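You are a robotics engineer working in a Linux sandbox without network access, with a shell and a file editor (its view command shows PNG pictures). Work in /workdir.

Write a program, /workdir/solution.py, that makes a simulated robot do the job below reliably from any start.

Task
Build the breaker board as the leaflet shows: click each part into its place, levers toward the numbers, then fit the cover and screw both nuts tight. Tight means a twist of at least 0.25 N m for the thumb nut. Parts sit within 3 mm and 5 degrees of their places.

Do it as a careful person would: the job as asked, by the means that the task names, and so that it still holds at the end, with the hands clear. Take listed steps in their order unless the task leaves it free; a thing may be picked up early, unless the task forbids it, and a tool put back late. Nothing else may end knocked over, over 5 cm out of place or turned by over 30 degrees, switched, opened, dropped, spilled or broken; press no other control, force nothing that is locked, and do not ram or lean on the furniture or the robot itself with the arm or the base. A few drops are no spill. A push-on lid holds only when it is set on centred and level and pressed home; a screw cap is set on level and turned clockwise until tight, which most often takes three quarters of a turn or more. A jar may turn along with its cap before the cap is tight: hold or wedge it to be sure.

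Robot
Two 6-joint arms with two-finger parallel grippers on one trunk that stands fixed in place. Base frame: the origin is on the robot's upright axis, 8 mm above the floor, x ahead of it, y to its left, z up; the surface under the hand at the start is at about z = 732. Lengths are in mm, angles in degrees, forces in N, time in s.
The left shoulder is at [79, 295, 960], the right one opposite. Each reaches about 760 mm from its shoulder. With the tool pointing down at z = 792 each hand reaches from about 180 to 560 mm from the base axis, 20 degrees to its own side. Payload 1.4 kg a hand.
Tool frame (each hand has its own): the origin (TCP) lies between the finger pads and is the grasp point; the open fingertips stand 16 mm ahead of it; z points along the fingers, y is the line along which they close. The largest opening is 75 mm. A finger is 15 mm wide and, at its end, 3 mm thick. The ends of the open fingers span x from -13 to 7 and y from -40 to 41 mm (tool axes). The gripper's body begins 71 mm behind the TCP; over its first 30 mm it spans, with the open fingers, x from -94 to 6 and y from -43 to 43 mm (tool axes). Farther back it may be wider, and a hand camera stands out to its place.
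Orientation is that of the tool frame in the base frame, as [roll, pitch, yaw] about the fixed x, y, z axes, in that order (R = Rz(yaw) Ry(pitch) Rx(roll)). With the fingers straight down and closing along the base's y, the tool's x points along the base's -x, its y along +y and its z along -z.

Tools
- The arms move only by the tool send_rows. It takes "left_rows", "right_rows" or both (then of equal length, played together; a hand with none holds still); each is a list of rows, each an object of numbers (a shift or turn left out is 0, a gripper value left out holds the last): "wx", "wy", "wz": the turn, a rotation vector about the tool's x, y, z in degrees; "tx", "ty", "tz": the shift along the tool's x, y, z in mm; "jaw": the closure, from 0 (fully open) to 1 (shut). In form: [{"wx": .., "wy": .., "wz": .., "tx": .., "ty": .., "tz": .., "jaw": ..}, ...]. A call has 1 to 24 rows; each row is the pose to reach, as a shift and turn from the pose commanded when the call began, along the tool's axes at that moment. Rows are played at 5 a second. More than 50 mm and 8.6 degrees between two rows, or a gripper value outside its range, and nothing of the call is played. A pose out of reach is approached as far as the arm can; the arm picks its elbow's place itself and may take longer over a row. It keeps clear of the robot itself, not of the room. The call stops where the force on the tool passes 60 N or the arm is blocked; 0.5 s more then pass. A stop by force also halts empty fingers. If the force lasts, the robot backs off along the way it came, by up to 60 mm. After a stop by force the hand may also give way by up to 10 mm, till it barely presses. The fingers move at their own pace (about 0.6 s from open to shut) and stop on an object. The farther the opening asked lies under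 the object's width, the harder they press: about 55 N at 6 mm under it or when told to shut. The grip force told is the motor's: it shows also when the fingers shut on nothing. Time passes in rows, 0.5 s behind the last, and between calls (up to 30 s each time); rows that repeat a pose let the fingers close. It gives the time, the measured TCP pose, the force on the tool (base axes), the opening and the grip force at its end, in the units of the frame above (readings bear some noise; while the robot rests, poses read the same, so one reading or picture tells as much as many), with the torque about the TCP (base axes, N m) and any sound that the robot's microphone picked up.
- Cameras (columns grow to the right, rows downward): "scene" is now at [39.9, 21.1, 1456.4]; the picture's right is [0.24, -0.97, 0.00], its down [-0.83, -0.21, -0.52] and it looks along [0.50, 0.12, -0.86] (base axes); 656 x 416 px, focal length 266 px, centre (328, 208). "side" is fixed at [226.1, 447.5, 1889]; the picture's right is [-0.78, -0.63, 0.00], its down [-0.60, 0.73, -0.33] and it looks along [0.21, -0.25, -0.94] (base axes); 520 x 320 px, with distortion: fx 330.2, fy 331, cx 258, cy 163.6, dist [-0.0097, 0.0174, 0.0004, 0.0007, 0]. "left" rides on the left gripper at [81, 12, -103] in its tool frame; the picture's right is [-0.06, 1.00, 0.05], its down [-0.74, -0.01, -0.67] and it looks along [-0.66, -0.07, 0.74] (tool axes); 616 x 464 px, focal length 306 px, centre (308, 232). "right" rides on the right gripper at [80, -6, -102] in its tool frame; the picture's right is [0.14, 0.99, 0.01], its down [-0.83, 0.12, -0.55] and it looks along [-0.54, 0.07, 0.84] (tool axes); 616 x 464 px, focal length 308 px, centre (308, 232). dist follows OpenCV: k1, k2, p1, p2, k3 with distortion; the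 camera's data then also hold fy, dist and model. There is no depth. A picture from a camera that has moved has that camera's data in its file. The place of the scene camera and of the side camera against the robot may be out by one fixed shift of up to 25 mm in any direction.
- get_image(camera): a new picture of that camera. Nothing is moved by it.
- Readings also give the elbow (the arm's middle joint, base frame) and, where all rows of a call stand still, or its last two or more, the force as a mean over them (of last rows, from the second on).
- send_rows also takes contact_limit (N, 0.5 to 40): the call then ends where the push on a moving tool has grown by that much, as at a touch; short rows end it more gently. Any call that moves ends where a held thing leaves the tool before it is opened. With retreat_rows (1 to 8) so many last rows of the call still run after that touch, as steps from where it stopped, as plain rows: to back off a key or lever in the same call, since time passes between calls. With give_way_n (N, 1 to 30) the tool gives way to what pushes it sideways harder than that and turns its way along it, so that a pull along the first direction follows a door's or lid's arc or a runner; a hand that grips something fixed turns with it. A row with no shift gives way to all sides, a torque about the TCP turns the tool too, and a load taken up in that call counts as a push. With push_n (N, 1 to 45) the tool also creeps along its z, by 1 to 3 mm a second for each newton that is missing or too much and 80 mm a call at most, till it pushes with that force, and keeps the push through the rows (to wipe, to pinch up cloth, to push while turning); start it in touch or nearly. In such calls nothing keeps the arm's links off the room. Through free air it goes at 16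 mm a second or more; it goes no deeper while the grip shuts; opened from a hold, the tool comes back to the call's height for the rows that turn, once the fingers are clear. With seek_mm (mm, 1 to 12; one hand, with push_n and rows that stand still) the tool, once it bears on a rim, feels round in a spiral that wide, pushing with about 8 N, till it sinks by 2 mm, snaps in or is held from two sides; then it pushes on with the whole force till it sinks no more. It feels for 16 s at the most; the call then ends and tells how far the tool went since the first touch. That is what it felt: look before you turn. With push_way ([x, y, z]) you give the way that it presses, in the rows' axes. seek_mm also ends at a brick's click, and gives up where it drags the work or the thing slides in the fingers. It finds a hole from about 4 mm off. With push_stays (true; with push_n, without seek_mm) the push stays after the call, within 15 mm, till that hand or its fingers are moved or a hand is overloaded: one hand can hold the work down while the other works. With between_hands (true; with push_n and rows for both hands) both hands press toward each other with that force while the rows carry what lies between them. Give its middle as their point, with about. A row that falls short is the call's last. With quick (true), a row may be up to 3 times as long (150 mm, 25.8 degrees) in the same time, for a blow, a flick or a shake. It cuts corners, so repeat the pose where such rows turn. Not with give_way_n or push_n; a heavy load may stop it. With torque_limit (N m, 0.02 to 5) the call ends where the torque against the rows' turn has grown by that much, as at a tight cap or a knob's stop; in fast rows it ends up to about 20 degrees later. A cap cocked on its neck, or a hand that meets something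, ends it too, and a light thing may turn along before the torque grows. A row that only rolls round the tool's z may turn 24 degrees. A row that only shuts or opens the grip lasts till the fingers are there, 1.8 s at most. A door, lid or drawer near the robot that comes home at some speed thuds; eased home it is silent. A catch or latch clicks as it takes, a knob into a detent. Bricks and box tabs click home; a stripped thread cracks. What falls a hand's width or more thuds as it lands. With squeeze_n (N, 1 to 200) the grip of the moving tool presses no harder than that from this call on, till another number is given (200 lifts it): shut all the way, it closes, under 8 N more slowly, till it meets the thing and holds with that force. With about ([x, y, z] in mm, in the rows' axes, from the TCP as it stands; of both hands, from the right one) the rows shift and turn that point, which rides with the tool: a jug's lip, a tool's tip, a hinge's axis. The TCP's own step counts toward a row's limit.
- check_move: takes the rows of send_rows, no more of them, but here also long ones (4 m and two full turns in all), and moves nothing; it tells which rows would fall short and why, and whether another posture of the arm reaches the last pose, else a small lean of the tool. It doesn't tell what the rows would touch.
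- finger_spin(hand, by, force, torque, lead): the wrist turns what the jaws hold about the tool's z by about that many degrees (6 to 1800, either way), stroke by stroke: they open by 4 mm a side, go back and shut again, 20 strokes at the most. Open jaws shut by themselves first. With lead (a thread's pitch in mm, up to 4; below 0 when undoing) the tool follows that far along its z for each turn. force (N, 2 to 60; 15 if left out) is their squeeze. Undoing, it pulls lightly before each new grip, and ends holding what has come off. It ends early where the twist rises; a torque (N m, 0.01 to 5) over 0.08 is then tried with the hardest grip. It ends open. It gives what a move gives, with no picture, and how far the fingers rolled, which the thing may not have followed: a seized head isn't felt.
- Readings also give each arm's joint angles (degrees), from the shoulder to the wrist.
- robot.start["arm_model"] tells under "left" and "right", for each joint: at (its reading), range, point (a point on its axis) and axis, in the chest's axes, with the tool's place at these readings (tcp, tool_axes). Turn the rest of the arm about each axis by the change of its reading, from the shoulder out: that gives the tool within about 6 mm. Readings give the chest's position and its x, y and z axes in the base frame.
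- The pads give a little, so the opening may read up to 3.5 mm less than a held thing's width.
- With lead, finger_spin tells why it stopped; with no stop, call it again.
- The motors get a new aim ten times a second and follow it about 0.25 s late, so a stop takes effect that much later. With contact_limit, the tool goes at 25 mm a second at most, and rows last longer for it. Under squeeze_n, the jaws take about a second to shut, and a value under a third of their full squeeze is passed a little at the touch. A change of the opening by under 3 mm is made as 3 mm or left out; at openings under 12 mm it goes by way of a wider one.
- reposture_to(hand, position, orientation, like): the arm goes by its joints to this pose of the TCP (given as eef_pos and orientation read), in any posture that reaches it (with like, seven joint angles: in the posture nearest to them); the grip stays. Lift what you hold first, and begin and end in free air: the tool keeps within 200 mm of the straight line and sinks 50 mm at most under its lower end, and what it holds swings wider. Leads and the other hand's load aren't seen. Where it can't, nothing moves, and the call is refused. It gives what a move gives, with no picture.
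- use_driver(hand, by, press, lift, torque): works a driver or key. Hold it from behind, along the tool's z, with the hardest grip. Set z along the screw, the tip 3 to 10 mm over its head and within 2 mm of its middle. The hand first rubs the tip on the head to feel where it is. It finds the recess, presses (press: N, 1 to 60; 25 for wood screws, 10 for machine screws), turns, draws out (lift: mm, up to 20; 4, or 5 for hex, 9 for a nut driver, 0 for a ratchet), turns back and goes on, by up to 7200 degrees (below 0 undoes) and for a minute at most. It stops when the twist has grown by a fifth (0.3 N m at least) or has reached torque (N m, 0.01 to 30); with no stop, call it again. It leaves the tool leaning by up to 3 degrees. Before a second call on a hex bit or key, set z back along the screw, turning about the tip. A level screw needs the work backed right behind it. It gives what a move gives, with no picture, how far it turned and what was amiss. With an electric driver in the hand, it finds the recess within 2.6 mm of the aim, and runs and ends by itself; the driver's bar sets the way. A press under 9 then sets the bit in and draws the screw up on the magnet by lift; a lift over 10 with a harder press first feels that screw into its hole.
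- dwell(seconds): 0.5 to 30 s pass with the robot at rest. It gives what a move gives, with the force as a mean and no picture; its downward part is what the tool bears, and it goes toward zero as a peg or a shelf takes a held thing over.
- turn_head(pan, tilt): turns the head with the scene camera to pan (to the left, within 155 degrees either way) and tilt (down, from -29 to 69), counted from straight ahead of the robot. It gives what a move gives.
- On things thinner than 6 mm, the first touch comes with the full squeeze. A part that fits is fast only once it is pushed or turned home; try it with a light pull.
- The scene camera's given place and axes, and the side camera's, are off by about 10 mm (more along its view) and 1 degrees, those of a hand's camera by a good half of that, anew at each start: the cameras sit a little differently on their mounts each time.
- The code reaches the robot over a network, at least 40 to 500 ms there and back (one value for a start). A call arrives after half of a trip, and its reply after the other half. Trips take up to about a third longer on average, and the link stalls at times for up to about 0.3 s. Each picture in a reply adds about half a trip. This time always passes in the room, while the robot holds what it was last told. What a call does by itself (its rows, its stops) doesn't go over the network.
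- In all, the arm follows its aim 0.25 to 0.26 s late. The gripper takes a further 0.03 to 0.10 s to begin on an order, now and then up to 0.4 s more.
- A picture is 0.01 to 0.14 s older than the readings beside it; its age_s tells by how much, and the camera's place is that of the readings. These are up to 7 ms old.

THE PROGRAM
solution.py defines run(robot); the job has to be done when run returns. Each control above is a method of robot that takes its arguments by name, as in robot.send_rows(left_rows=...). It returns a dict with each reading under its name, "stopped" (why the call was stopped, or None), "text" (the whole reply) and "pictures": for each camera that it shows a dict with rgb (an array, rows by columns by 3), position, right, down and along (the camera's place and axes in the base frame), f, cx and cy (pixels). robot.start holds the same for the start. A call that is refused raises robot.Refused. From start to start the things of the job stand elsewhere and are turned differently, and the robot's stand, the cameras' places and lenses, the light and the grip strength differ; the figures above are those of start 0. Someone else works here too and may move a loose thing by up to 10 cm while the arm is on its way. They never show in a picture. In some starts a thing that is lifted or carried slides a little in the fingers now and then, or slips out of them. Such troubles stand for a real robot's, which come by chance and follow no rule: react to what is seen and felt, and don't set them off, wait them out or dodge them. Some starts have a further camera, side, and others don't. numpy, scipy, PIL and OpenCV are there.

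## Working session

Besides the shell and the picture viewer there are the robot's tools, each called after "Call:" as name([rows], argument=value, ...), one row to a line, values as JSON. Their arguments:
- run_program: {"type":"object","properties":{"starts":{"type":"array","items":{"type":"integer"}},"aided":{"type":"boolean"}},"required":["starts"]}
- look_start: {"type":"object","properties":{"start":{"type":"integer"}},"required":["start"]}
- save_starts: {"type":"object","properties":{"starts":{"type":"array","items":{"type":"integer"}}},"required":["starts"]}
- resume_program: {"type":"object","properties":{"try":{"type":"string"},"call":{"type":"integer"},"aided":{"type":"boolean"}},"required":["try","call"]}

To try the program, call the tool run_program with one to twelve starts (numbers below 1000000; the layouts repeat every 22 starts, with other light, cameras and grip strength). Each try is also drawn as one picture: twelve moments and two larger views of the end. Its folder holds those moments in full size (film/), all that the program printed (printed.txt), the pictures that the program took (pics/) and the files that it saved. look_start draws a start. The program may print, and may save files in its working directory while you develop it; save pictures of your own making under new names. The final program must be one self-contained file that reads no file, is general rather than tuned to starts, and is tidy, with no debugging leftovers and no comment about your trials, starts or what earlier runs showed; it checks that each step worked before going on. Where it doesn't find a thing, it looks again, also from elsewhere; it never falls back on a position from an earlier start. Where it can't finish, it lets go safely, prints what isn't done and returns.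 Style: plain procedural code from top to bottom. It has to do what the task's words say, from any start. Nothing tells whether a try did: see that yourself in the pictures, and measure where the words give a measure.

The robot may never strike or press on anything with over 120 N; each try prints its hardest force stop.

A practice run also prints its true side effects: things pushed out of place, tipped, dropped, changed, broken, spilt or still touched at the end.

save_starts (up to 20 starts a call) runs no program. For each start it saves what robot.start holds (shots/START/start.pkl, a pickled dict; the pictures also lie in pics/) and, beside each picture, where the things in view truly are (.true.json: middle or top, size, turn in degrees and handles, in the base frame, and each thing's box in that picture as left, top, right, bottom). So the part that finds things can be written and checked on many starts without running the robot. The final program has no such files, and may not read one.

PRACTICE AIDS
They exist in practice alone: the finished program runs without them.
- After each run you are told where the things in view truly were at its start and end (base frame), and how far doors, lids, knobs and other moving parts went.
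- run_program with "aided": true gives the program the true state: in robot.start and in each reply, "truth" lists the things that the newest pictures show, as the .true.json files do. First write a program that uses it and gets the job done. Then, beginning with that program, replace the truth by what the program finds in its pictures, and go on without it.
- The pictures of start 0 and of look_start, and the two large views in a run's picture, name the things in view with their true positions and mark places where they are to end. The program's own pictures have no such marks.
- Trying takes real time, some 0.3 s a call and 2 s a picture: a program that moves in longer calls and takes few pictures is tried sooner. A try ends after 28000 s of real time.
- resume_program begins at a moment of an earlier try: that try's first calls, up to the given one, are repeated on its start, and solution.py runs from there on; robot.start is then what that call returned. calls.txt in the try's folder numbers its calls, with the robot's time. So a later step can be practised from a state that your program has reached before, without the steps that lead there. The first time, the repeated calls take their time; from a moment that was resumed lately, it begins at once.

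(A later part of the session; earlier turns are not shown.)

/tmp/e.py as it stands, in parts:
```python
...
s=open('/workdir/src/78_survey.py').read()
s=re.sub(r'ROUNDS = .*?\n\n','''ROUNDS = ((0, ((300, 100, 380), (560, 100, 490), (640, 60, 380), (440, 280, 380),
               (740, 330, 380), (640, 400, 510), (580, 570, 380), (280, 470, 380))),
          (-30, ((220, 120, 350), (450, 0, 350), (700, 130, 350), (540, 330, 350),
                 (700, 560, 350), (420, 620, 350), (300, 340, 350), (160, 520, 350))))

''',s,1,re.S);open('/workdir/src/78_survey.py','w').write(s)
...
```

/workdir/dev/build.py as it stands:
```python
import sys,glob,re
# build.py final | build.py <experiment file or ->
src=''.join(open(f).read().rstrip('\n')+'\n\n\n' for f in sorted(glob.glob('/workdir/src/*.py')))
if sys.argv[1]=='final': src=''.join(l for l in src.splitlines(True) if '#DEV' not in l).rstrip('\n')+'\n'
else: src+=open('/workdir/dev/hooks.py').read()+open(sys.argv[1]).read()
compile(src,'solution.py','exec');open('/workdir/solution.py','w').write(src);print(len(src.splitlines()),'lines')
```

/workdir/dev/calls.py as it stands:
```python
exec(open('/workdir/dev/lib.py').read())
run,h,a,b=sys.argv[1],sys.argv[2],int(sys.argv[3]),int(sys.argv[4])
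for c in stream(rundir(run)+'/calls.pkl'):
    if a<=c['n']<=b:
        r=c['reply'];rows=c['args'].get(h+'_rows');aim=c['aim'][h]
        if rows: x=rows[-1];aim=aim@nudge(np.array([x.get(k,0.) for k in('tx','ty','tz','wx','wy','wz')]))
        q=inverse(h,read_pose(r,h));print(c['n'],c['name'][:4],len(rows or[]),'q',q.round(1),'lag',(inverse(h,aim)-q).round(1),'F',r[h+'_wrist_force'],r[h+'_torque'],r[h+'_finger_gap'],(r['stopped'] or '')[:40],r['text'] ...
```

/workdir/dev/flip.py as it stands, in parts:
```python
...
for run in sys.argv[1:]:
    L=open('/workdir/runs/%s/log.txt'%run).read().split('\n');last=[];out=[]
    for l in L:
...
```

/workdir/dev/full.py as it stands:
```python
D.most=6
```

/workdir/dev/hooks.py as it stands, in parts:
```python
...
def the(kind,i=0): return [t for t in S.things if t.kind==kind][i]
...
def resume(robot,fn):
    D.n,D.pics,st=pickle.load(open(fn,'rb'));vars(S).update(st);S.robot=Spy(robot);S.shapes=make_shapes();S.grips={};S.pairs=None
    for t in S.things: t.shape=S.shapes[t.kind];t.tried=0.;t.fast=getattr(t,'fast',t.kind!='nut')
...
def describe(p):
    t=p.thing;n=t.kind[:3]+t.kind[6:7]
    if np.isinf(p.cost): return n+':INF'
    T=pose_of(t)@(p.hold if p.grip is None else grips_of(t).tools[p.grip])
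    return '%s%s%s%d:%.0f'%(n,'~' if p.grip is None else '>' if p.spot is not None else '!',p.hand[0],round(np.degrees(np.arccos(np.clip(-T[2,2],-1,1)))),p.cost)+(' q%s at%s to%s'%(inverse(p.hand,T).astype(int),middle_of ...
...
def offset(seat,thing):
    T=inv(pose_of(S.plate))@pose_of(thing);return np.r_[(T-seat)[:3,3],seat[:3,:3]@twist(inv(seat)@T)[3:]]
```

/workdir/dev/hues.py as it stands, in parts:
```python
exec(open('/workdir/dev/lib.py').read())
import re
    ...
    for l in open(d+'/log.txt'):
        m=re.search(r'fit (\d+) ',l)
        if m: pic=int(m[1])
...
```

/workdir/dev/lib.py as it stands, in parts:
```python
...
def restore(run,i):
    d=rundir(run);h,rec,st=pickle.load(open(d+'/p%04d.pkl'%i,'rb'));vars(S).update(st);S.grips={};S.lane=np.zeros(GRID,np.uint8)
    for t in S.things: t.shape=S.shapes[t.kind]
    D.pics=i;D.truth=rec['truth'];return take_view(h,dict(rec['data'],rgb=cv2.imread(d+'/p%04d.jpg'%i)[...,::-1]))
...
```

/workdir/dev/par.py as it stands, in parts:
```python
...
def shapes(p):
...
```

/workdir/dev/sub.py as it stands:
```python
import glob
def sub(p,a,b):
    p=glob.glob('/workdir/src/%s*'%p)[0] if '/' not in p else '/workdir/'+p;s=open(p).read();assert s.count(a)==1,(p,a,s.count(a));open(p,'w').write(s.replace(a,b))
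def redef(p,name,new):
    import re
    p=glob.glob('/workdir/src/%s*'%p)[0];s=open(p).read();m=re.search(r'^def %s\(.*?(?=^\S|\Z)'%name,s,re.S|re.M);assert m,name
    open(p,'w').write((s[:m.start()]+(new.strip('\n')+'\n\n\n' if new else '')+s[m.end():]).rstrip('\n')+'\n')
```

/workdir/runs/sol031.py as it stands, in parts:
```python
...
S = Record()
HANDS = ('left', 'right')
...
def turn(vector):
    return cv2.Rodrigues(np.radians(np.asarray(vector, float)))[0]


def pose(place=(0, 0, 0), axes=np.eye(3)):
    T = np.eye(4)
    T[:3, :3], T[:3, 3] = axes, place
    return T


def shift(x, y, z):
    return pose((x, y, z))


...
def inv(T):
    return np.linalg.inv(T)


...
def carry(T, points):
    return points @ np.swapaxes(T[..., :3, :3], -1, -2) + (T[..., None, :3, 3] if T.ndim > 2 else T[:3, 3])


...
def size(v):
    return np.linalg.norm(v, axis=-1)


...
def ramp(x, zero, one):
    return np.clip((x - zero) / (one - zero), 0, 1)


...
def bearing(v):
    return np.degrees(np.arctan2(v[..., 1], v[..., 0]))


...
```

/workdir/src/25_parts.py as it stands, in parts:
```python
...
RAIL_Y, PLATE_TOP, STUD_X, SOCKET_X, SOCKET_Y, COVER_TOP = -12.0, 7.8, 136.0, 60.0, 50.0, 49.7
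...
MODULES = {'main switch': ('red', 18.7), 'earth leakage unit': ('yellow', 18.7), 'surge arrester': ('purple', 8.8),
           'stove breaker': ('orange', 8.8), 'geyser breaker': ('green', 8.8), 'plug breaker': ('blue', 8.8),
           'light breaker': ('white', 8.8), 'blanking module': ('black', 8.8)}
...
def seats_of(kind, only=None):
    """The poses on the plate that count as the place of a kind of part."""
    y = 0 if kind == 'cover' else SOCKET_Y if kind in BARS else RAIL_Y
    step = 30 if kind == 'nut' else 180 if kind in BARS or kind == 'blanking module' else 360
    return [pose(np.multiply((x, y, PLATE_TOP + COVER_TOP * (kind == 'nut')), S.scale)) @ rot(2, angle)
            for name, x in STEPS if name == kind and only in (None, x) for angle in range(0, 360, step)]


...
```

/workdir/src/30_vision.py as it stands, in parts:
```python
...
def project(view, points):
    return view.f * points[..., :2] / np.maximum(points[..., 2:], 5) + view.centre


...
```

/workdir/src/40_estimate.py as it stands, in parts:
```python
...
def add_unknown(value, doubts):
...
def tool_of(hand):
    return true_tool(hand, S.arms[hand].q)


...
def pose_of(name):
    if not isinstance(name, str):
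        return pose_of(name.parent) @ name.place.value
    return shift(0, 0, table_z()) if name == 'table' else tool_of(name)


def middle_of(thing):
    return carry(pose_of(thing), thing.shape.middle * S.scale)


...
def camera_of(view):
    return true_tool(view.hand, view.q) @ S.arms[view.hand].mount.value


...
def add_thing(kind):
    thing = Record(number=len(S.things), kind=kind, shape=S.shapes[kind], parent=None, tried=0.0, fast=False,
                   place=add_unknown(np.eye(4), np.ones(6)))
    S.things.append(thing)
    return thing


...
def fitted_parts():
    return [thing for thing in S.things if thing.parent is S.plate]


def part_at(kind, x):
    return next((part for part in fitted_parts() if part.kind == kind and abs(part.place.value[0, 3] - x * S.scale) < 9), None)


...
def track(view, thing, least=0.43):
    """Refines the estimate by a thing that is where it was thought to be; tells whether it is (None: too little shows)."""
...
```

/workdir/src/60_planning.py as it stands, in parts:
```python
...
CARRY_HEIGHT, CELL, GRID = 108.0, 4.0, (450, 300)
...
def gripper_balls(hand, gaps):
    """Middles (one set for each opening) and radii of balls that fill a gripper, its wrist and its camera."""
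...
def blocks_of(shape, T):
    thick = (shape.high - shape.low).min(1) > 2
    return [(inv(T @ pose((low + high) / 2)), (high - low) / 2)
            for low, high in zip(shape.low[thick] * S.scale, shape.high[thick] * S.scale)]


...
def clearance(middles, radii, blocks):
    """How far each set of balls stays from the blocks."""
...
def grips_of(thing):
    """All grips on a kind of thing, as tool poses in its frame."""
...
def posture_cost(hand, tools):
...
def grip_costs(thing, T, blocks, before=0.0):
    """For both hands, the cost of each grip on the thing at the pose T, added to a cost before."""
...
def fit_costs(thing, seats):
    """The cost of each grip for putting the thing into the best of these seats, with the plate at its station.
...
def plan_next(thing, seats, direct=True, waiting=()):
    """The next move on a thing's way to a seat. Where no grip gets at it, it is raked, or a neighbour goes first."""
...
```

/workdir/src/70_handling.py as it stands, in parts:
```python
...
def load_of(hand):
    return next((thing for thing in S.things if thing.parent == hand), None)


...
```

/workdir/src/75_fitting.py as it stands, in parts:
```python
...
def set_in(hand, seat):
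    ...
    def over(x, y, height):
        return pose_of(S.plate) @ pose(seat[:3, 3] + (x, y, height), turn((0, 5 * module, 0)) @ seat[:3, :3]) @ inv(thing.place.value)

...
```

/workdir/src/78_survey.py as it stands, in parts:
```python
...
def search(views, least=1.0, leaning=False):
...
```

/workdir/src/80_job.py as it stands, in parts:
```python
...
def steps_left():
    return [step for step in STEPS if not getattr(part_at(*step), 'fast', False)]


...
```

```bash
cd /workdir && grep -E "PLAN nut|SETBACK" runs/037_start123456/log.txt | cut -c1-130; echo; grep -E "PLAN sura|SETBACK" runs/037_start2718/log.txt | cut -c1-130; echo;  grep -E "PLAN nut|SETBACK" runs/034_start102/log.txt | cut -c1-130; f(){ awk -v a=$2 -v b=$3 '{n=substr($1,2)+0} n>=a&&n<=b' runs/$1/log.txt | grep -v -E "settle|stepped" | cut -c1-130; }; f 037_start123456 1223 1239; f 037_start123456 172 178 | tail -8; f 037_start123456 221 226 | tail -6
```

```text
[65 139/290] PLAN nut>r7:8 q[ 24  23  40  18   2 -19] at[ 312 -190] to[ 308 -392]
[113 230/387] PLAN nut>l8:8 q[-44  43   5  37  -6  60] at[359  31] to[404 252]
[128 256/410] SETBACK a move was cut short 
[175 337/489] PLAN nut>l0:8 q[-39  43   5  40   0 -84] at[342   7] to[276 224]
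[177 348/497] SETBACK the nut isn't where it was 
[223 428/575] PLAN nut>l8:8 q[-43  43   4  39   7 -73] at[342   5] to[400 252]
[225 438/583] SETBACK the nut isn't where it was 
[271 517/659] PLAN nut>l8:9 q[-43  44   3  38   6 -58] at[342   5] to[392 248]
[296 562/705] SETBACK the nut isn't where it was 
[599 1059/1279] SETBACK the earth leakage unit isn't where it was 
[1088 1823/2077] PLAN nut!r0:8 q[-29  23  43  23   0  66] at[ 306 -391] toFalse
[1208 2077/2465] PLAN nut~l1:1 q[  1  35  18  35   0 -48] at[389 281] to[-42.  15.   0.]
[1223 2109/2498] PLAN nut~l1:1 q[  7  22  39  26   0 -43] at[336 295] to[ 42. -15.   0.]
[1239 2136/2527] PLAN nut~l1:1 q[  1  27  32  29   0 -49] at[367 267] to[ 42. -15.   0.]
[1252 2160/2555] PLAN nut~l5:1 q[  3  38  14  38  -4 -70] at[421 252] to[ -8. -44.   0.]
[1265 2184/2584] PLAN nut~l1:1 q[-11  37  14  36   0 -62] at[410 202] to[ 8. 44.  0.]
[1279 2210/2611] PLAN nut~l5:1 q[  2  37  14  38  -4 -71] at[419 247] to[ -8. -44.   0.]
[1292 2235/2635] PLAN nut~l1:1 q[-12  37  14  36   0 -62] at[407 197] to[-8. 44.  0.]
[1305 2260/2658] PLAN nut~l1:1 q[ -4  36  16  35   0 -54] at[396 242] to[-42.  15.   0.]
[1318 2284/2680] PLAN nut~l1:1 q[  0  26  33  28   0 -50] at[361 261] to[ 42. -15.   0.]
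[1331 2308/2699] PLAN nut!l7:12 q[ -5  35  20  31   6 -65] at[413 246] toFalse

[525 812/1090] PLAN sura~r52:8 q[  8  53 -10  -2 -18  83] at[ 691 -207] to[-61.  51.   0.]
[542 840/1114] SETBACK the surge arrester isn't where it was 
[552 853/1129] PLAN sura~r39:13 q[  4  63 -27  17 -15  72] at[ 684 -206] to[-14.  79.   0.]
[565 878/1152] PLAN sura~r55:10 q[ 16  62 -15  -6 -28  78] at[ 676 -126] to[-22.  39.   0.]
[578 898/1172] PLAN sura>r38:28 q[ 19  61 -22  13  -2   3] at[655 -83] to[549  25]
[604 935/1207] PLAN sura>l45:12 q[-18  46   9  -1 -29  34] at[530  59] to[432 320]
[629 975/1245] PLAN sura!l7:2 q[ 0 30 13 46 -7 96] at[434 318] toFalse

[65 141/241] PLAN nut>r8:8 q[ 24  23  40  18   2 -20] at[ 314 -190] to[ 304 -388]
[114 233/330] PLAN nut>l0:8 q[-47  42   7  39   0  87] at[360  32] to[284 216]
[930 1522/1574] PLAN nut!r0:8 q[-29  21  45  22   0  68] at[ 299 -387] toFalse
[1048 1769/1905] PLAN nut~l1:1 q[-11  14  52  21   0 -62] at[283 216] to[45.  0.  0.]
[1064 1802/1924] SETBACK the nut isn't where it was 
[1074 1815/1933] PLAN nut!l8:13 q[-7 10 60 14 -5 52] at[259 292] toFalse
[1223 2109/2494]     fit 349 plate None
[1223 2109/2494]     fit 349 cover None
[1223 2109/2494]     fit 349 nut OK m0.67 n61 s0.7 [-11.4  -0.9  -0.4  -0.1   0.1   0. ]
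[1223 2109/2494] CHECKPOINT ('nut', -136.0)
[1223 2109/2498] PLAN nut~l1:1 q[  7  22  39  26   0 -43] at[336 295] to[ 42. -15.   0.]
[1225 2116/2503]     fit 350 plate None
[1225 2116/2503]     fit 350 cover None
[1225 2116/2503]     fit 350 nut OK m0.68 n61 s0.7 [ 0.7 -0.6 -0.7 -0.1  0.1 -0. ]
[1227 2118/2505]     fit 351 plate None
[1227 2118/2505]     fit 351 cover None
[1227 2118/2505]     fit 351 nut OK m0.69 n62 s1.7 [-0.3 -1.1 -1.1 -0.   0.1 -0. ]
[1229 2120/2508]     fit 352 nut OK m0.59 n53 s0.5 [ 0.2 -0.4 -0.8 -0.   0.1 -0. ]
[1239 2136/2522]     fit 353 plate None
[1239 2136/2522]     fit 353 cover None
[1239 2136/2522]     fit 353 nut OK m0.64 n60 s1.5 [-11.6 -12.   -0.7  -0.1   0.1  -0. ]
[1239 2136/2522] CHECKPOINT ('nut', -136.0)
[1239 2136/2527] PLAN nut~l1:1 q[  1  27  32  29   0 -49] at[367 267] to[ 42. -15.   0.]
[175 337/488]     guess 68 nut w1.05 m0.68 p0.87 sh1.00 n60
[175 337/488] FOUND []
[175 337/488] CHECKPOINT plate
[175 337/488] DRAG [330.    -0.   744.39] 13.757079157549983 ['earth bar', 'nut']
[175 337/489] PLAN nut>l0:8 q[-39  43   5  40   0 -84] at[342   7] to[276 224]
[177 348/497]     fit 69 plate OK m0.74 n462 s1.1 [ 0.1  0.6 -0.7 -0.2 -0.4  0.2]
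[177 348/497]     fit 69 nut no m0.45 n61 s1.5 [-0.1 -4.5  0.1  0.   0.   0.1]
[177 348/497] SETBACK the nut isn't where it was 
[223 428/574] CHECKPOINT plate
[223 428/574] DRAG [330.     0.   744.39] 13.757079157549983 ['earth bar', 'nut']
[223 428/575] PLAN nut>l8:8 q[-43  43   4  39   7 -73] at[342   5] to[400 252]
[225 438/583]     fit 89 plate OK m0.69 n433 s1.8 [-0.1  0.2 -1.1 -0.3 -0.5  0.3]
[225 438/583]     fit 89 nut no m0.40 n62 s0.4 [ 1.  -1.8  0.1  0.   0.   0. ]
[225 438/583] SETBACK the nut isn't where it was 
```

```bash
cd /workdir && cat dev/lib.py | cut -c1-200 | head -30; python3 - <<'E'
import cv2,numpy as np
exec(open('/workdir/dev/lib.py').read())
ims=[]
for pic in (30,69,89,351,352,375,383,386,392):
    try:
        v=restore('037_start123456',pic)
    except Exception as e: print(pic,e);continue
    n=min([t for t in S.things if t.kind=='nut' and t.parent is not None],key=lambda t:size(middle_of(t)-tool_of(v.hand)[:3,3]))
    p=project(v,carry(inv(camera_of(v)),middle_of(n))).astype(int)
    im=cv2.copyMakeBorder(cv2.imread('runs/037_start123456/p%04d.jpg'%pic),60,60,60,60,0)
    p=np.clip(p,0,[615,463])
    c=cv2.resize(im[p[1]+15:p[1]+105,p[0]+15:p[0]+105][::-1,::-1],None,fx=3,fy=3,interpolation=cv2.INTER_CUBIC);cv2.putText(c,str(pic),(3,14),0,.5,(0,0,255));ims.append(c)
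ims+=[ims[0]*0]*(10-len(ims))
cv2.imwrite('v/a.png',np.vstack([np.hstack(ims[:5]),np.hstack(ims[5:10])]))
E
```

```text
import glob,pickle,sys,os
os.environ['OMP_NUM_THREADS']=os.environ['OPENBLAS_NUM_THREADS']='1'
for f in sorted(glob.glob('/workdir/src/*.py'))+['/workdir/dev/hooks.py']: exec(compile(open(f).read(),f,'exec'))
def log(*a): print(*a)
def stream(fn):
    with open(fn,'rb') as f:
        while True:
            try: yield pickle.load(f)
            except Exception: return
def rundir(r): return sorted(glob.glob('/workdir/runs/%s*'%r))[0] if '_' not in r or 'start' not in r else '/workdir/runs/'+r
def read_pose(r,h): return pose(r[h+'_eef_pos'],Rotation.from_euler('xyz',r[h+'_orientation'],degrees=True).as_matrix())
S.shapes=make_shapes()
def restore(run,i):
    d=rundir(run);h,rec,st=pickle.load(open(d+'/p%04d.pkl'%i,'rb'));vars(S).update(st);S.grips={};S.lane=np.zeros(GRID,np.uint8)
    for t in S.things: t.shape=S.shapes[t.kind]
    D.pics=i;D.truth=rec['truth'];return take_view(h,dict(rec['data'],rgb=cv2.imread(d+'/p%04d.jpg'%i)[...,::-1]))
FITS=[]
def note_fit(view,thing,fit,found):
    if fit is None: print('  fit',D.pics,thing.kind,None);return
    print('  fit',D.pics,thing.kind,'OK' if found else 'no','m%.2f n%d s%.1f'%(fit.match,fit.count,fit.strain),np.round(twist(inv(seen_from(view,thing)[0])@fit.T),1));FITS.append(fit)
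def overlay(v,fits,k=2,crop=None):
    im=cv2.resize(cv2.convertScaleAbs(v.rgb[...,::-1],alpha=min(1.8,110/v.table[2])),None,fx=k,fy=k,interpolation=cv2.INTER_CUBIC)
    for f in fits:
        for p,w in zip(f.edges.pixel,f.weight): cv2.circle(im,tuple(np.int32(((p+.5)*k-.5)*16)),int(7*k),(0,255,0) if w>.15 else (0,0,255),-1,16,4)
    return im if crop is None else im[int(crop[1]*k):int(crop[3]*k),int(crop[0]*k):int(crop[2]*k)]
```

View /workdir/v/a.png

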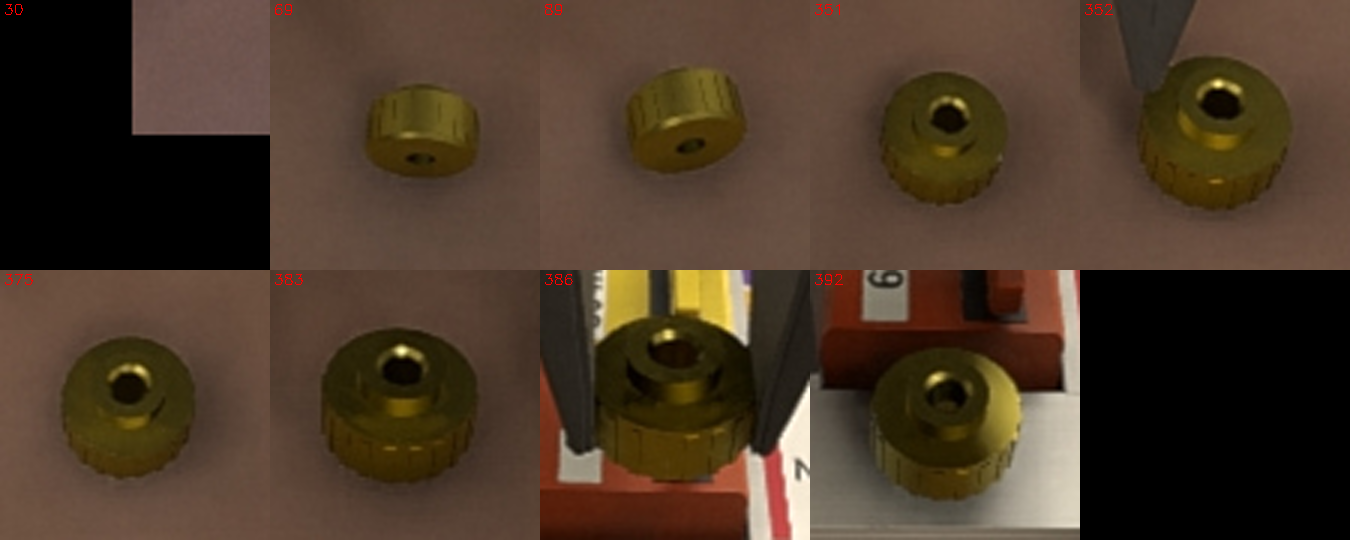

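```bash
cd /workdir
cat > /tmp/t.py <<'E'
exec(open('/workdir/dev/lib.py').read())
class R: start={};Refused=Exception
for run,n in (('037_start123456',1208),('037_start123456',1331),('034_start102',1048),('037_start999983',1054),('037_start31415',1274),('037_start64000',1162),('037_start64000',1020)):
    resume(R,'/workdir/runs/%s/cp%d.pkl'%(run,n));S.station=pose_of(S.plate)
    nut=[t for t in S.things if t.kind=='nut' and t.parent=='table'][0]
    seats=[s for st in steps_left() for s in seats_of(*st)]
    print(run,n,'cover z',(part_at('cover',0).place.value[2,3]-PLATE_TOP*S.scale).round(1),[fit_costs(nut,[shift(0,0,z)@s for s in seats]).min(1).round(1) for z in (0,4)],describe(plan_next(nut,seats)),describe(plan_next(nut,[shift(0,0,4)@s for s in seats])))
E
python3 /tmp/t.py
```

```text
037_start123456 1208 cover z -0.2 [array([inf, inf]), array([5.8, 8.4])] nut~l1:1 q[  1  35  18  35   0 -48] at[389 281] to[-42.  15.   0.] nut!l15:6 q[-3 27 34 14 -6 26] at[389 281] toFalse
037_start123456 1331 cover z -0.3 [array([12.4,  inf]), array([5.8, 8. ])] nut!l7:12 q[ -5  35  20  31   6 -65] at[413 246] toFalse nut!l15:6 q[-8 31 27 16  2 -8] at[413 246] toFalse
034_start102 1048 cover z -0.2 [array([inf, inf]), array([5.9, 8.5])] nut~l1:1 q[-11  14  52  21   0 -62] at[283 216] to[45.  0.  0.] nut!l15:6 q[-19  14  55  12 -12  57] at[283 216] toFalse
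037_start999983 1054 cover z -0.3 [array([11.3,  inf]), array([5.6, 8.7])] nut~l54:9 q[-23  71 -27  -6 -16  82] at[681  30] to[-92.  77.   0.] nut~l54:9 q[-23  71 -27  -6 -16  82] at[681  30] to[-92.  77.   0.]
037_start31415 1274 cover z -0.4 [array([9.9, inf]), array([ 4.9, 11.4])] nut!l7:17 q[  28   64  -32   56   -7 -106] at[545 494] toFalse nut!l22:9 q[ 21  56 -18  29   3  -7] at[545 494] toFalse
037_start64000 1162 cover z -0.5 [array([13. ,  7.4]), array([7.4, 4.5])] nut!l23:13 q[ 13  33  23  18  17 -48] at[429 411] toFalse nut!l23:8 q[ 14  32  25  13  12 -32] at[429 411] toFalse
037_start64000 1020 cover z -0.0 [array([6.2, 6.8]), array([3.4, 4.5])] nut!l0:6 q[10 38 14 36  0 95] at[429 411] toFalse nut!l0:3 q[ 23  39  12  37   0 -86] at[429 411] toFalse
```

```bash
cd /workdir && cat > /tmp/t.py <<'E'
exec(open('/workdir/dev/lib.py').read())
import re
def log(*a): pass
def note_fit(*a): pass
for run in ('037_start123456','034_start102','034_start77'):
    L=open('/workdir/runs/%s/log.txt'%run).read().split('\n')
    i=[k for k,l in enumerate(L) if 'CAUGHT' in l][0]
    print(run)
    for l in L[i-6:i+12]:
        if 'stepped' not in l: print('  ',re.sub(r' +',' ',l)[:105])
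    pic=[int(re.search(r'fit (\d+)',l)[1]) for l in L[:i] if ' fit ' in l][-1]
    for p in range(pic,pic+3):
        v=restore(run,p);t=load_of(v.hand);seat=min(seats_of(t.kind),key=lambda s:size(offset(s,t)[3:]));a=offset(seat,t)[:3];track(v,t);track(v,S.plate);print('  pic',p,a,offset(seat,t)[:3])
E
python3 /tmp/t.py
```

```text
037_start123456
   [993 1679/1915] pinch blanking module 42.01335637739052 41.2
   [995 1682/1919] fit 306 blanking module OK m0.87 n128 s0.7 [-0.5 0.8 0.1 1.2 0.8 -0.1]
   [995 1682/1919] held [ 0.61 -0.43 -0.65 -0.91 0.52 0.64]
   [997 1687/1925] fit 307 blanking module OK m0.96 n128 s0.1 [ 0.2 0.1 -0.1 0. 0. -0. ]
   [997 1687/1925] fit 307 plate OK m0.81 n128 s0.9 [ 1.2 -1.5 0.4 -0.3 -0. 0. ]
   [997 1687/1925] settle [ 0.5 -0.4 0.3 -0.8 0.1 0.1] [ 0.04 0.5 0.12 0.05 -0.06 -0.01]
   [998 1690/1930] CAUGHT [-1.4 -6.97 56.24 -0.11 5.37 -0.33]
   [1000 1693/1934] fit 308 blanking module OK m0.92 n126 s8.8 [-2. 0.1 0.3 0.1 2.1 -0.2]
   [1000 1693/1934] fit 308 plate OK m0.88 n117 s0.5 [ 0.5 -0.6 0.3 -0.1 0.2 0. ]
   [1000 1693/1934] settle [ 0.6 -0.4 0.4 -1.6 -0.5 0.2] [ 0.04 0.5 0.12 0.05 -0.06 -0.01]
   [1001 1694/1936] settle [ 1.2 -0.2 0.5 -0.7 -0.5 0.2] [ 0.12 0.27 0.14 -0.08 -0.03 -0.04]
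   [1002 1696/1937] settle [ 0.5 -0.7 0.5 -0.8 -0.4 0. ] [ 0.15 0.07 0.14 -0.18 -0.08 -0.04]
   [1004 1699/1942] fit 309 blanking module OK m0.89 n83 s1.8 [-0.9 0.1 0.4 -0. 0.8 -0.2]
   [1004 1699/1942] fit 309 plate OK m0.61 n52 s0.9 [ 0.9 0.3 0.5 -0. -0.2 -0.3]
   [1004 1699/1942] settle [ 2. 1.9 -0.8 -0.5 -0.1 -0.1] [ 0.15 0.07 0.14 -0.18 -0.08 -0.04]
  pic 307 [ 4.12 -3.04 98.89] [ 3.24 -1.98 98.19]
  pic 308 [ 4.04 -2.95 97.81] [ 3.14 -2.63 97.79]
  pic 309 [ 4.1  -1.51 16.94] [ 3.21 -1.3  16.19]
034_start102
   [841 1388/1437] held [-0.8 -0.21 -0.53 -1.33 0.29 0.83]
   [843 1393/1443] fit 236 blanking module OK m0.97 n125 s0.5 [ 0.3 -0.3 -0.3 -0.2 0.2 -0.1]
   [843 1393/1443] fit 236 plate OK m0.93 n118 s0.9 [ 0.1 0.4 -0.4 -0.3 0. 0.2]
   [843 1393/1443] settle [ 1.9 0.7 0.4 -0.7 -0.1 0.6] [-0.05 0.41 -0.04 0.11 -0.16 -0.12]
   [844 1395/1444] settle [ 0.6 -0.4 0.3 -0.4 -0.4 0.1] [-0.03 0.25 -0.04 0.11 -0.11 -0.14]
   [845 1398/1448] CAUGHT [-2.83 -5.66 56.89 -0.35 5.13 0.06]
   [847 1400/1451] fit 237 blanking module OK m0.96 n125 s0.5 [-0. -0.2 -0.2 -0. 0.4 -0. ]
   [847 1400/1451] fit 237 plate OK m0.89 n120 s0.8 [ 0.6 -1.4 -0.7 -0. -0.1 -0.1]
   [847 1400/1451] settle [-0.7 -0.1 0. -0.5 -0.1 -0.1] [-0.03 0.25 -0.04 0.11 -0.11 -0.14]
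   [849 1403/1455] fit 238 blanking module OK m0.97 n75 s0.1 [ 0. 0.1 -0. 0.1 0.1 -0. ]
   [849 1403/1455] fit 238 plate OK m0.76 n36 s1.1 [-0.9 1.2 -0.6 0. -0.1 0.1]
   [849 1403/1455] settle [ 5.8 1.6 -0.7 -0.2 -0.6 0.2] [-0.03 0.25 -0.04 0.11 -0.11 -0.14]
   [850 1405/1457] settle [ 1.5 0.2 0.4 -0.6 -0.3 0.1] [ 0.04 0.18 -0.04 0.01 -0.17 -0.11]
   [851 1406/1458] settle [-0.1 -0.7 -0.5 -0.6 0.1 -0.1] [ 0.04 0.21 -0.04 -0.02 -0.21 -0.11]
   [852 1406/1458] fit 239 blanking module OK m0.93 n74 s1.8 [-0.4 -0.1 0.1 -0.1 1. 0.1]
  pic 236 [ 5.51 -5.37 97.49] [ 5.52 -6.56 97.5 ]
  pic 237 [  5.38   0.02 101.94] [  5.04   1.33 102.05]
  pic 238 [ 1.01 -3.75 15.97] [ 1.84 -4.96 16.42]
034_start77
   [917 1342/1475] settle [ 3.7 -6. 3.4 -4.8 -2.8 -0.2] [-0.05 0.41 -0.15 0.05 -0.15 0.08]
   [918 1344/1477] settle [ 3.1 -4.2 2.4 -2.8 -2.3 -0.2] [-0.03 -0.04 -0.15 -0.4 -0.14 0.08]
   [919 1345/1478] settle [ 5.2 -5.4 3.5 -3.8 -3.6 1.9] [ 0.06 -0.04 -0.15 -0.4 -0.17 0.12]
   [921 1349/1482] CAUGHT [-3.06 -8.04 57.11 -0.51 5.24 0.17]
   [923 1351/1485] fit 253 blanking module OK m0.96 n127 s3.4 [ 0.1 -0.8 0.3 -0.7 -0.3 -0.1]
   [923 1351/1485] fit 253 plate OK m0.74 n64 s0.1 [-0.1 0.3 0.3 -0. 0.1 0. ]
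   [923 1351/1485] settle [ 5.2 -5.8 3.4 -4.7 -3.4 0.3] [ 0.09 -0.04 -0.6 -0.4 -0.12 0.17]
   [924 1353/1486] settle [ 2.4 -2.5 1.8 -1.5 -1.3 0. ] [ 0.16 -0.49 -0.6 -0.85 -0.09 0.11]
   [925 1354/1488] settle [ 4.5 -4.4 3.4 -3.6 -3.3 1.1] [ 0.26 -0.49 -0.6 -0.85 -0.15 0.22]
   [928 1358/1492] fit 254 blanking module OK m0.86 n101 s1.8 [ 0.1 -0.4 0.2 -0.5 -0.1 -0.1]
   [928 1358/1492] fit 254 plate OK m0.81 n28 s0.3 [-0.1 0.7 -0.3 -0. 0.1 -0.1]
   [928 1358/1492] settle [-4.6 6.5 -4.6 1.2 1.2 0.7] [ 0.3 -0.94 -0.6 -1.3 -0.1 0.23]
  pic 252 [-21.1  -18.59  65.85] [-22.3  -17.84  65.48]
  pic 253 [-21.44 -23.56  66.11] [-21.41 -23.58  66.09]
  pic 254 [ 9.78  8.07 24.82] [ 9.94  7.76 25.34]
```

```bash
cd /workdir && python3 dev/calls.py 034_start77 left 912 932 | cut -c1-170; python3 dev/calls.py 034_start77 right 916 917 | cut -c1-170; grep "PLAN blan" runs/034_start77/log.txt | cut -c1-140; python3 dev/show.py 034_start77 0.7 2 251 252
```

```text
912 send 1 q [ 32.6  29.   21.8  24.  -17.7  43. ] lag [ 0.1  0.2 -0.4  0.2 -0.2  0.1] F [-0.6, -0.1, -0.2] [-0.01, -0.05, -0.02] 41.3  
913 send 1 q [ 32.6  29.   21.8  24.  -17.7  43. ] lag [ 0.1  0.2 -0.4  0.2 -0.2  0.1] F [-1.0, 0.2, 1.5] [0.0, -0.01, 0.0] 41.3  
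914 send 9 q [ 32.5  19.3   9.2  46.8 -17.7  42.9] lag [ 0.1 -1.5 -1.1  1.3 -0.2  0.1] F [0.1, 0.4, -4.8] [0.09, -0.11, -0.03] 41.3  
916 send 21 q [-49.9  70.8 -72.3  86.  -12.2  37.8] lag [-0.3 -0.6  4.3 -0.5  0.1 -0.7] F [1.1, 0.5, 4.6] [0.06, -0.04, -0.1] 41.3  
918 send 4 q [-49.6  71.1 -75.5  86.4 -13.7  37.8] lag [ 0.3 -5.8  7.5 -5.7 -1.2 -0.7] F [1.3, -0.8, -2.3] [0.14, -0.04, -0.04] 41.3  
919 send 4 q [-49.6  67.5 -65.5  82.6 -14.7  41. ] lag [ 0.5  3.3 -2.5  3.3 -1.3  1. ] F [1.9, -3.7, 6.8] [0.03, -0.25, 0.1] 41.3  
920 send 4 q [-49.6  67.3 -69.2  82.3 -13.6  37.5] lag [ 0.4 -0.2  1.2 -0.   1.1 -0.5] F [-1.1, 0.8, 0.4] [-0.12, 0.04, -0.04] 41.3  
921 send 9 q [-49.7  58.6 -46.6  65.5 -13.6  37.9] lag [ 0.3  4.9  3.1 -8.3  0.6  1.4] F [2.7, -3.3, 20.2] [0.57, 0.01, 0.02] 41.3  
922 send 9 q [-49.9  69.8 -70.4  85.7 -13.3  38.3] lag [-0.  -0.   2.4 -0.5  1.   0.7] F [-3.3, 5.0, 0.1] [-0.16, 0.0, 0.08] 41.6  
924 send 4 q [-49.6  70.4 -75.5  85.  -14.1  37.8] lag [ 0.6 -6.4  7.5 -5.8 -1.1 -0.8] F [-0.6, -1.2, -4.0] [0.18, -0.01, -0.06] 41.6  
925 send 4 q [-49.6  70.5 -71.4  84.9 -14.6  39.5] lag [ 0.7 -0.8  3.4 -0.7 -1.4  1.2] F [0.5, -1.3, 1.6] [0.03, -0.17, 0.1] 41.6  
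926 send 4 q [-49.5  69.2 -72.9  83.5 -13.9  37.5] lag [ 0.6 -5.1  4.9 -4.2  1.1 -0.5] F [1.4, -2.4, -3.4] [0.04, 0.16, -0.1] 41.6  
927 send 9 q [-49.1  62.  -45.4  58.8 -14.   38.6] lag [ 0.3  0.6  1.4 -2.1  0.2  0.6] F [0.8, -2.3, 1.6] [0.1, 0.11, 0.06] 41.6  
929 send 3 q [-49.2  62.1 -45.7  59.1 -13.7  38.4] lag [ 0.2  1.5 -0.5  1.2  1.  -0.7] F [-3.7, 3.8, 1.0] [-0.15, 0.03, -0.08] 41.6  
930 send 3 q [-49.1  62.7 -45.5  59.5 -14.   38.2] lag [ 0.2  1.3 -1.   1.3 -0.  -0.5] F [-6.9, 7.7, -0.9] [-0.1, -0.12, -0.07] 41.6  
931 send 3 q [-49.1  62.7 -45.6  59.8 -13.7  38.3] lag [ 0.2  1.4 -0.8  1.3  1.1  0.2] F [-8.5, 9.7, -0.5] [-0.17, 0.0, 0.01] 41.6  
932 send 3 q [-49.1  62.9 -45.9  60.3 -13.7  38.3] lag [ 0.2  1.3 -0.5  1.   1.1  0.2] F [-10.0, 8.4, -0.2] [-0.2, 0.04, -0.02] 41.6  
916 send 0 q [-19.7   3.9  14.4  73.    0.2  -1.3] lag [-0.3 -1.2  0.6  1.  -1.   0.7] F [4.9, -0.9, 0.6] [0.07, -0.13, 0.07] 62.4  
[846 1242/1396] PLAN blan>l7:25 q[25 42 10 29  0 -1] at[383 452] to[420 462]
[873 1283/1426] PLAN blan>l30:17 q[ 49  53   0  45 -28 -69] at[403 487] to[392 492]
[900 1319/1457] PLAN blan!l22:6 q[ 32  28  22  22 -15  43] at[393 493] toFalse
```

View /workdir/v/a.png

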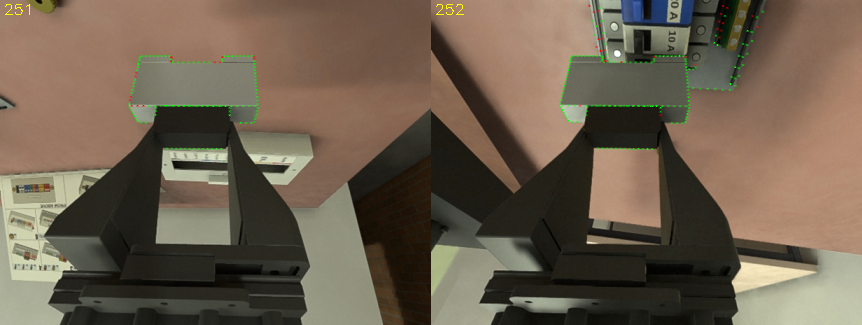

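```bash
cd /workdir && python3 - <<'E'
exec(open('/workdir/dev/sub.py').read())
redef('60','fit_costs','''
def over_seat(kind, seat, place):
    """A part's pose on its way to a seat, at a place measured from there. A module leans away from its neighbour."""
    return pose(seat[:3, 3] + place, turn((0, 5 * (kind in MODULES), 0)) @ seat[:3, :3])


def fit_costs(thing, seats):
    """The cost of each grip for putting the thing into the best of these seats, with the plate at its station.
    The shut fingers should keep off the neighbours. A nut is let go before it is quite down."""
    grips, options = grips_of(thing), []
    lean = np.degrees(np.arccos(np.clip(-grips.tools[:, 2, 2], -1, 1)))
    usable = np.where((grips.uses == 'fit') & (lean < 40), (lean / 25) ** 4, np.inf)
    parts = [block for part in fitted_parts() for block in blocks_of(part.shape, S.station @ part.place.value)]
    middles, radii = gripper_balls('left', grips.widths - 8)
    for seat in seats:
        down, above = S.station @ shift(0, 0, 3 * (thing.kind == 'nut')) @ seat, S.station @ over_seat(thing.kind, seat, (0, 0, HOVER))
        costs = usable + 0.1 * np.array([posture_cost(hand, above @ grips.tools) for hand in HANDS])
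        if thing.kind in MODULES:
            costs += 6 * ramp(clearance(carry(down @ grips.tools, middles), radii, parts), 2, -3)
        options.append(grip_costs(thing, down, parts + blocks_of(S.plate.shape, S.station), costs))
    return np.min(options, 0)
''')
E
cat > /tmp/t.py <<'E'
exec(open('/workdir/dev/lib.py').read())
import re
from multiprocessing import Pool
class R: start={};Refused=Exception
def one(d):
    global HOVER
    L=open(d+'/log.txt').read();out=[]
    for m in re.finditer(r'\[(\d+) [^\]]*\] PLAN (\w+)!',L):
        if m[2] not in ('blan','maiw','ligb','cov'): continue
        try: resume(R,d+'/cp%s.pkl'%m[1])
        except Exception: continue
        S.station=pose_of(S.plate);kind,x=steps_left()[0];t=the(kind);r=[]
        for HOVER in (0,70,100):
            c=fit_costs(t,seats_of(kind,x));g=grips_of(t);r.append('/'.join('%.0f(%d)'%(k.min(),round(np.degrees(np.arccos(-g.tools[k.argmin(),2,2])))) if np.isfinite(k.min()) else '-' for k in c))
        if m[2]=='blan' or c.min()>9: out.append(m[2]+' '+' '.join(r))
    return d[14:]+' %s %.0f s%.2f '%(S.station[:2,3].astype(int),bearing(S.station[:3,0]),S.scale)+' | '.join(out)
with Pool(4) as p: print('\n'.join(p.map(one,sorted(glob.glob('/workdir/runs/03[1-47]*')))))
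E
python3 /tmp/t.py
```

```text
031_start103 [329  24] -81 s0.97 blan 3(23)/2(23) 3(23)/2(23) 3(23)/2(23)
031_start73 [327   0] -90 s0.93 blan 3(23)/3(23) 4(23)/3(23) 4(23)/3(23)
031_start75 [351   7] -93 s1.07 blan 5(23)/2(15) 5(30)/2(15) 5(30)/2(15) | blan 5(23)/2(15) 5(30)/2(15) 5(30)/2(15)
031_start76 [380 -23] 89 s1.01 blan 2(15)/5(23) 2(15)/5(30) 2(15)/6(30)
032_start78 [360  32] -83 s1.05 blan 4(23)/2(15) 4(23)/2(15) 4(23)/2(15)
032_start80 [327   1] -80 s0.93 
032_start83 [358  25] -82 s0.94 blan 4(23)/2(23) 4(23)/2(23) 4(23)/2(23)
032_start84 [356  -6] -88 s1.07 blan 5(30)/2(15) 5(30)/2(15) 6(30)/2(15)
032_start85 [355   1] -92 s1.03 blan 4(23)/2(15) 5(23)/2(15) 5(23)/2(15)
032_start87 [355  50] -79 s0.93 blan 3(23)/3(23) 3(23)/3(23) 3(23)/3(23)
033_start67 [357   2] -91 s0.96 blan 4(23)/2(23) 4(23)/2(23) 4(23)/2(23)
033_start68 [353   7] -93 s1.03 blan 4(23)/2(15) 4(23)/2(15) 4(23)/2(15) | blan 4(23)/2(15) 4(23)/2(15) 4(23)/2(15) | blan 4(23)/2(15) 4(23)/2(15) 4(23)/2(15)
033_start69 [330  25] -80 s1.00 blan 3(23)/2(15) 3(23)/2(15) 3(23)/2(15)
033_start70 [383   7] -90 s0.96 blan 5(23)/2(23) 5(30)/2(23) 5(30)/2(23)
033_start71 [330  19] -92 s0.98 blan 3(23)/2(15) 3(23)/2(15) 3(23)/2(15)
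033_start72 [354  -1] -100 s0.95 blan 4(23)/2(23) 4(23)/2(23) 4(23)/2(23)
034_start102 [330  -1] -81 s0.93 blan 4(23)/2(15) 4(23)/2(15) 4(23)/2(15)
034_start74 [383  -2] -97 s0.95 blan 5(23)/2(23) 5(23)/2(23) 6(30)/2(23) | cov 10(23)/9(23) 10(23)/9(23) 10(23)/9(23)
034_start77 [407   6] -90 s0.94 blan 6(30)/3(23) 6(30)/3(23) 6(30)/3(23) | cov 10(23)/10(23) 10(23)/10(23) 10(23)/10(23) | cov 10(23)/10(23) 10(23)/10(23) 10(23)/10(23)
034_start79 [383   2] -82 s0.96 blan 5(30)/2(15) 6(30)/2(15) 6(30)/2(15)
034_start82 [384   1] -90 s0.99 blan 5(30)/2(15) 5(30)/2(15) 6(30)/2(15)
034_start86 [353 -27] -92 s1.04 blan 6(30)/2(15) 6(30)/2(15) 6(30)/2(15)
037_start123456 [328   0] -81 s0.93 blan 4(23)/2(15) 4(23)/2(15) 4(23)/2(15)
037_start2718 [357  34] -81 s1.05 blan 3(23)/2(15) 4(23)/2(15) 4(23)/2(15)
037_start31415 [353  53] -80 s0.93 blan 3(23)/3(23) 3(23)/3(23) 3(23)/3(23)
037_start64000 [359  11] -93 s1.03 blan 4(23)/2(15) 4(23)/2(15) 4(23)/2(15)
037_start777001 [331  22] -92 s0.98 blan 3(23)/2(15) 3(23)/2(15) 3(23)/2(15)
037_start999983 [358   3] -82 s0.94 blan 4(23)/2(15) 4(23)/2(15) 5(23)/2(15)
```

```bash
cd /workdir && python3 - <<'E'
exec(open('/workdir/dev/sub.py').read())
sub('60',"""        down, above = S.station @ shift(0, 0, 3 * (thing.kind == 'nut')) @ seat, S.station @ over_seat(thing.kind, seat, (0, 0, HOVER))
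""","""        down = S.station @ shift(0, 0, 3 * (thing.kind == 'nut')) @ seat
        above = S.station @ over_seat(thing.kind, seat, (0, 0, CARRY_HEIGHT - seat[2, 3]))
""")
sub('75',"pose_of(S.plate) @ pose(seat[:3, 3] + (x, y, height), turn((0, 5 * module, 0)) @ seat[:3, :3]) @ inv(thing.place.value)","pose_of(S.plate) @ over_seat(thing.kind, seat, (x, y, height)) @ inv(thing.place.value)")
sub('40',"""    thing = Record(number=len(S.things), kind=kind, shape=S.shapes[kind], parent=None, tried=0.0, fast=False,
                   place=add_unknown(np.eye(4), np.ones(6)))
    S.things.append(thing)
    return thing
""","""    \"\"\"A thing's number tells it from its twin; its parent is the table, a hand, the plate, or None while it is lost.\"\"\"
    S.things.append(Record(number=len(S.things), kind=kind, shape=S.shapes[kind], parent=None, tried=0.0, fast=False,
                           place=add_unknown(np.eye(4), np.ones(6))))
""")
E
python3 dev/build.py dev/full.py; python3 -c "print([s%22 for s in (880011,500007,123478,4242,90210,55555)])"
```

```text
2438 lines
[11, 13, 14, 18, 10, 5]
```

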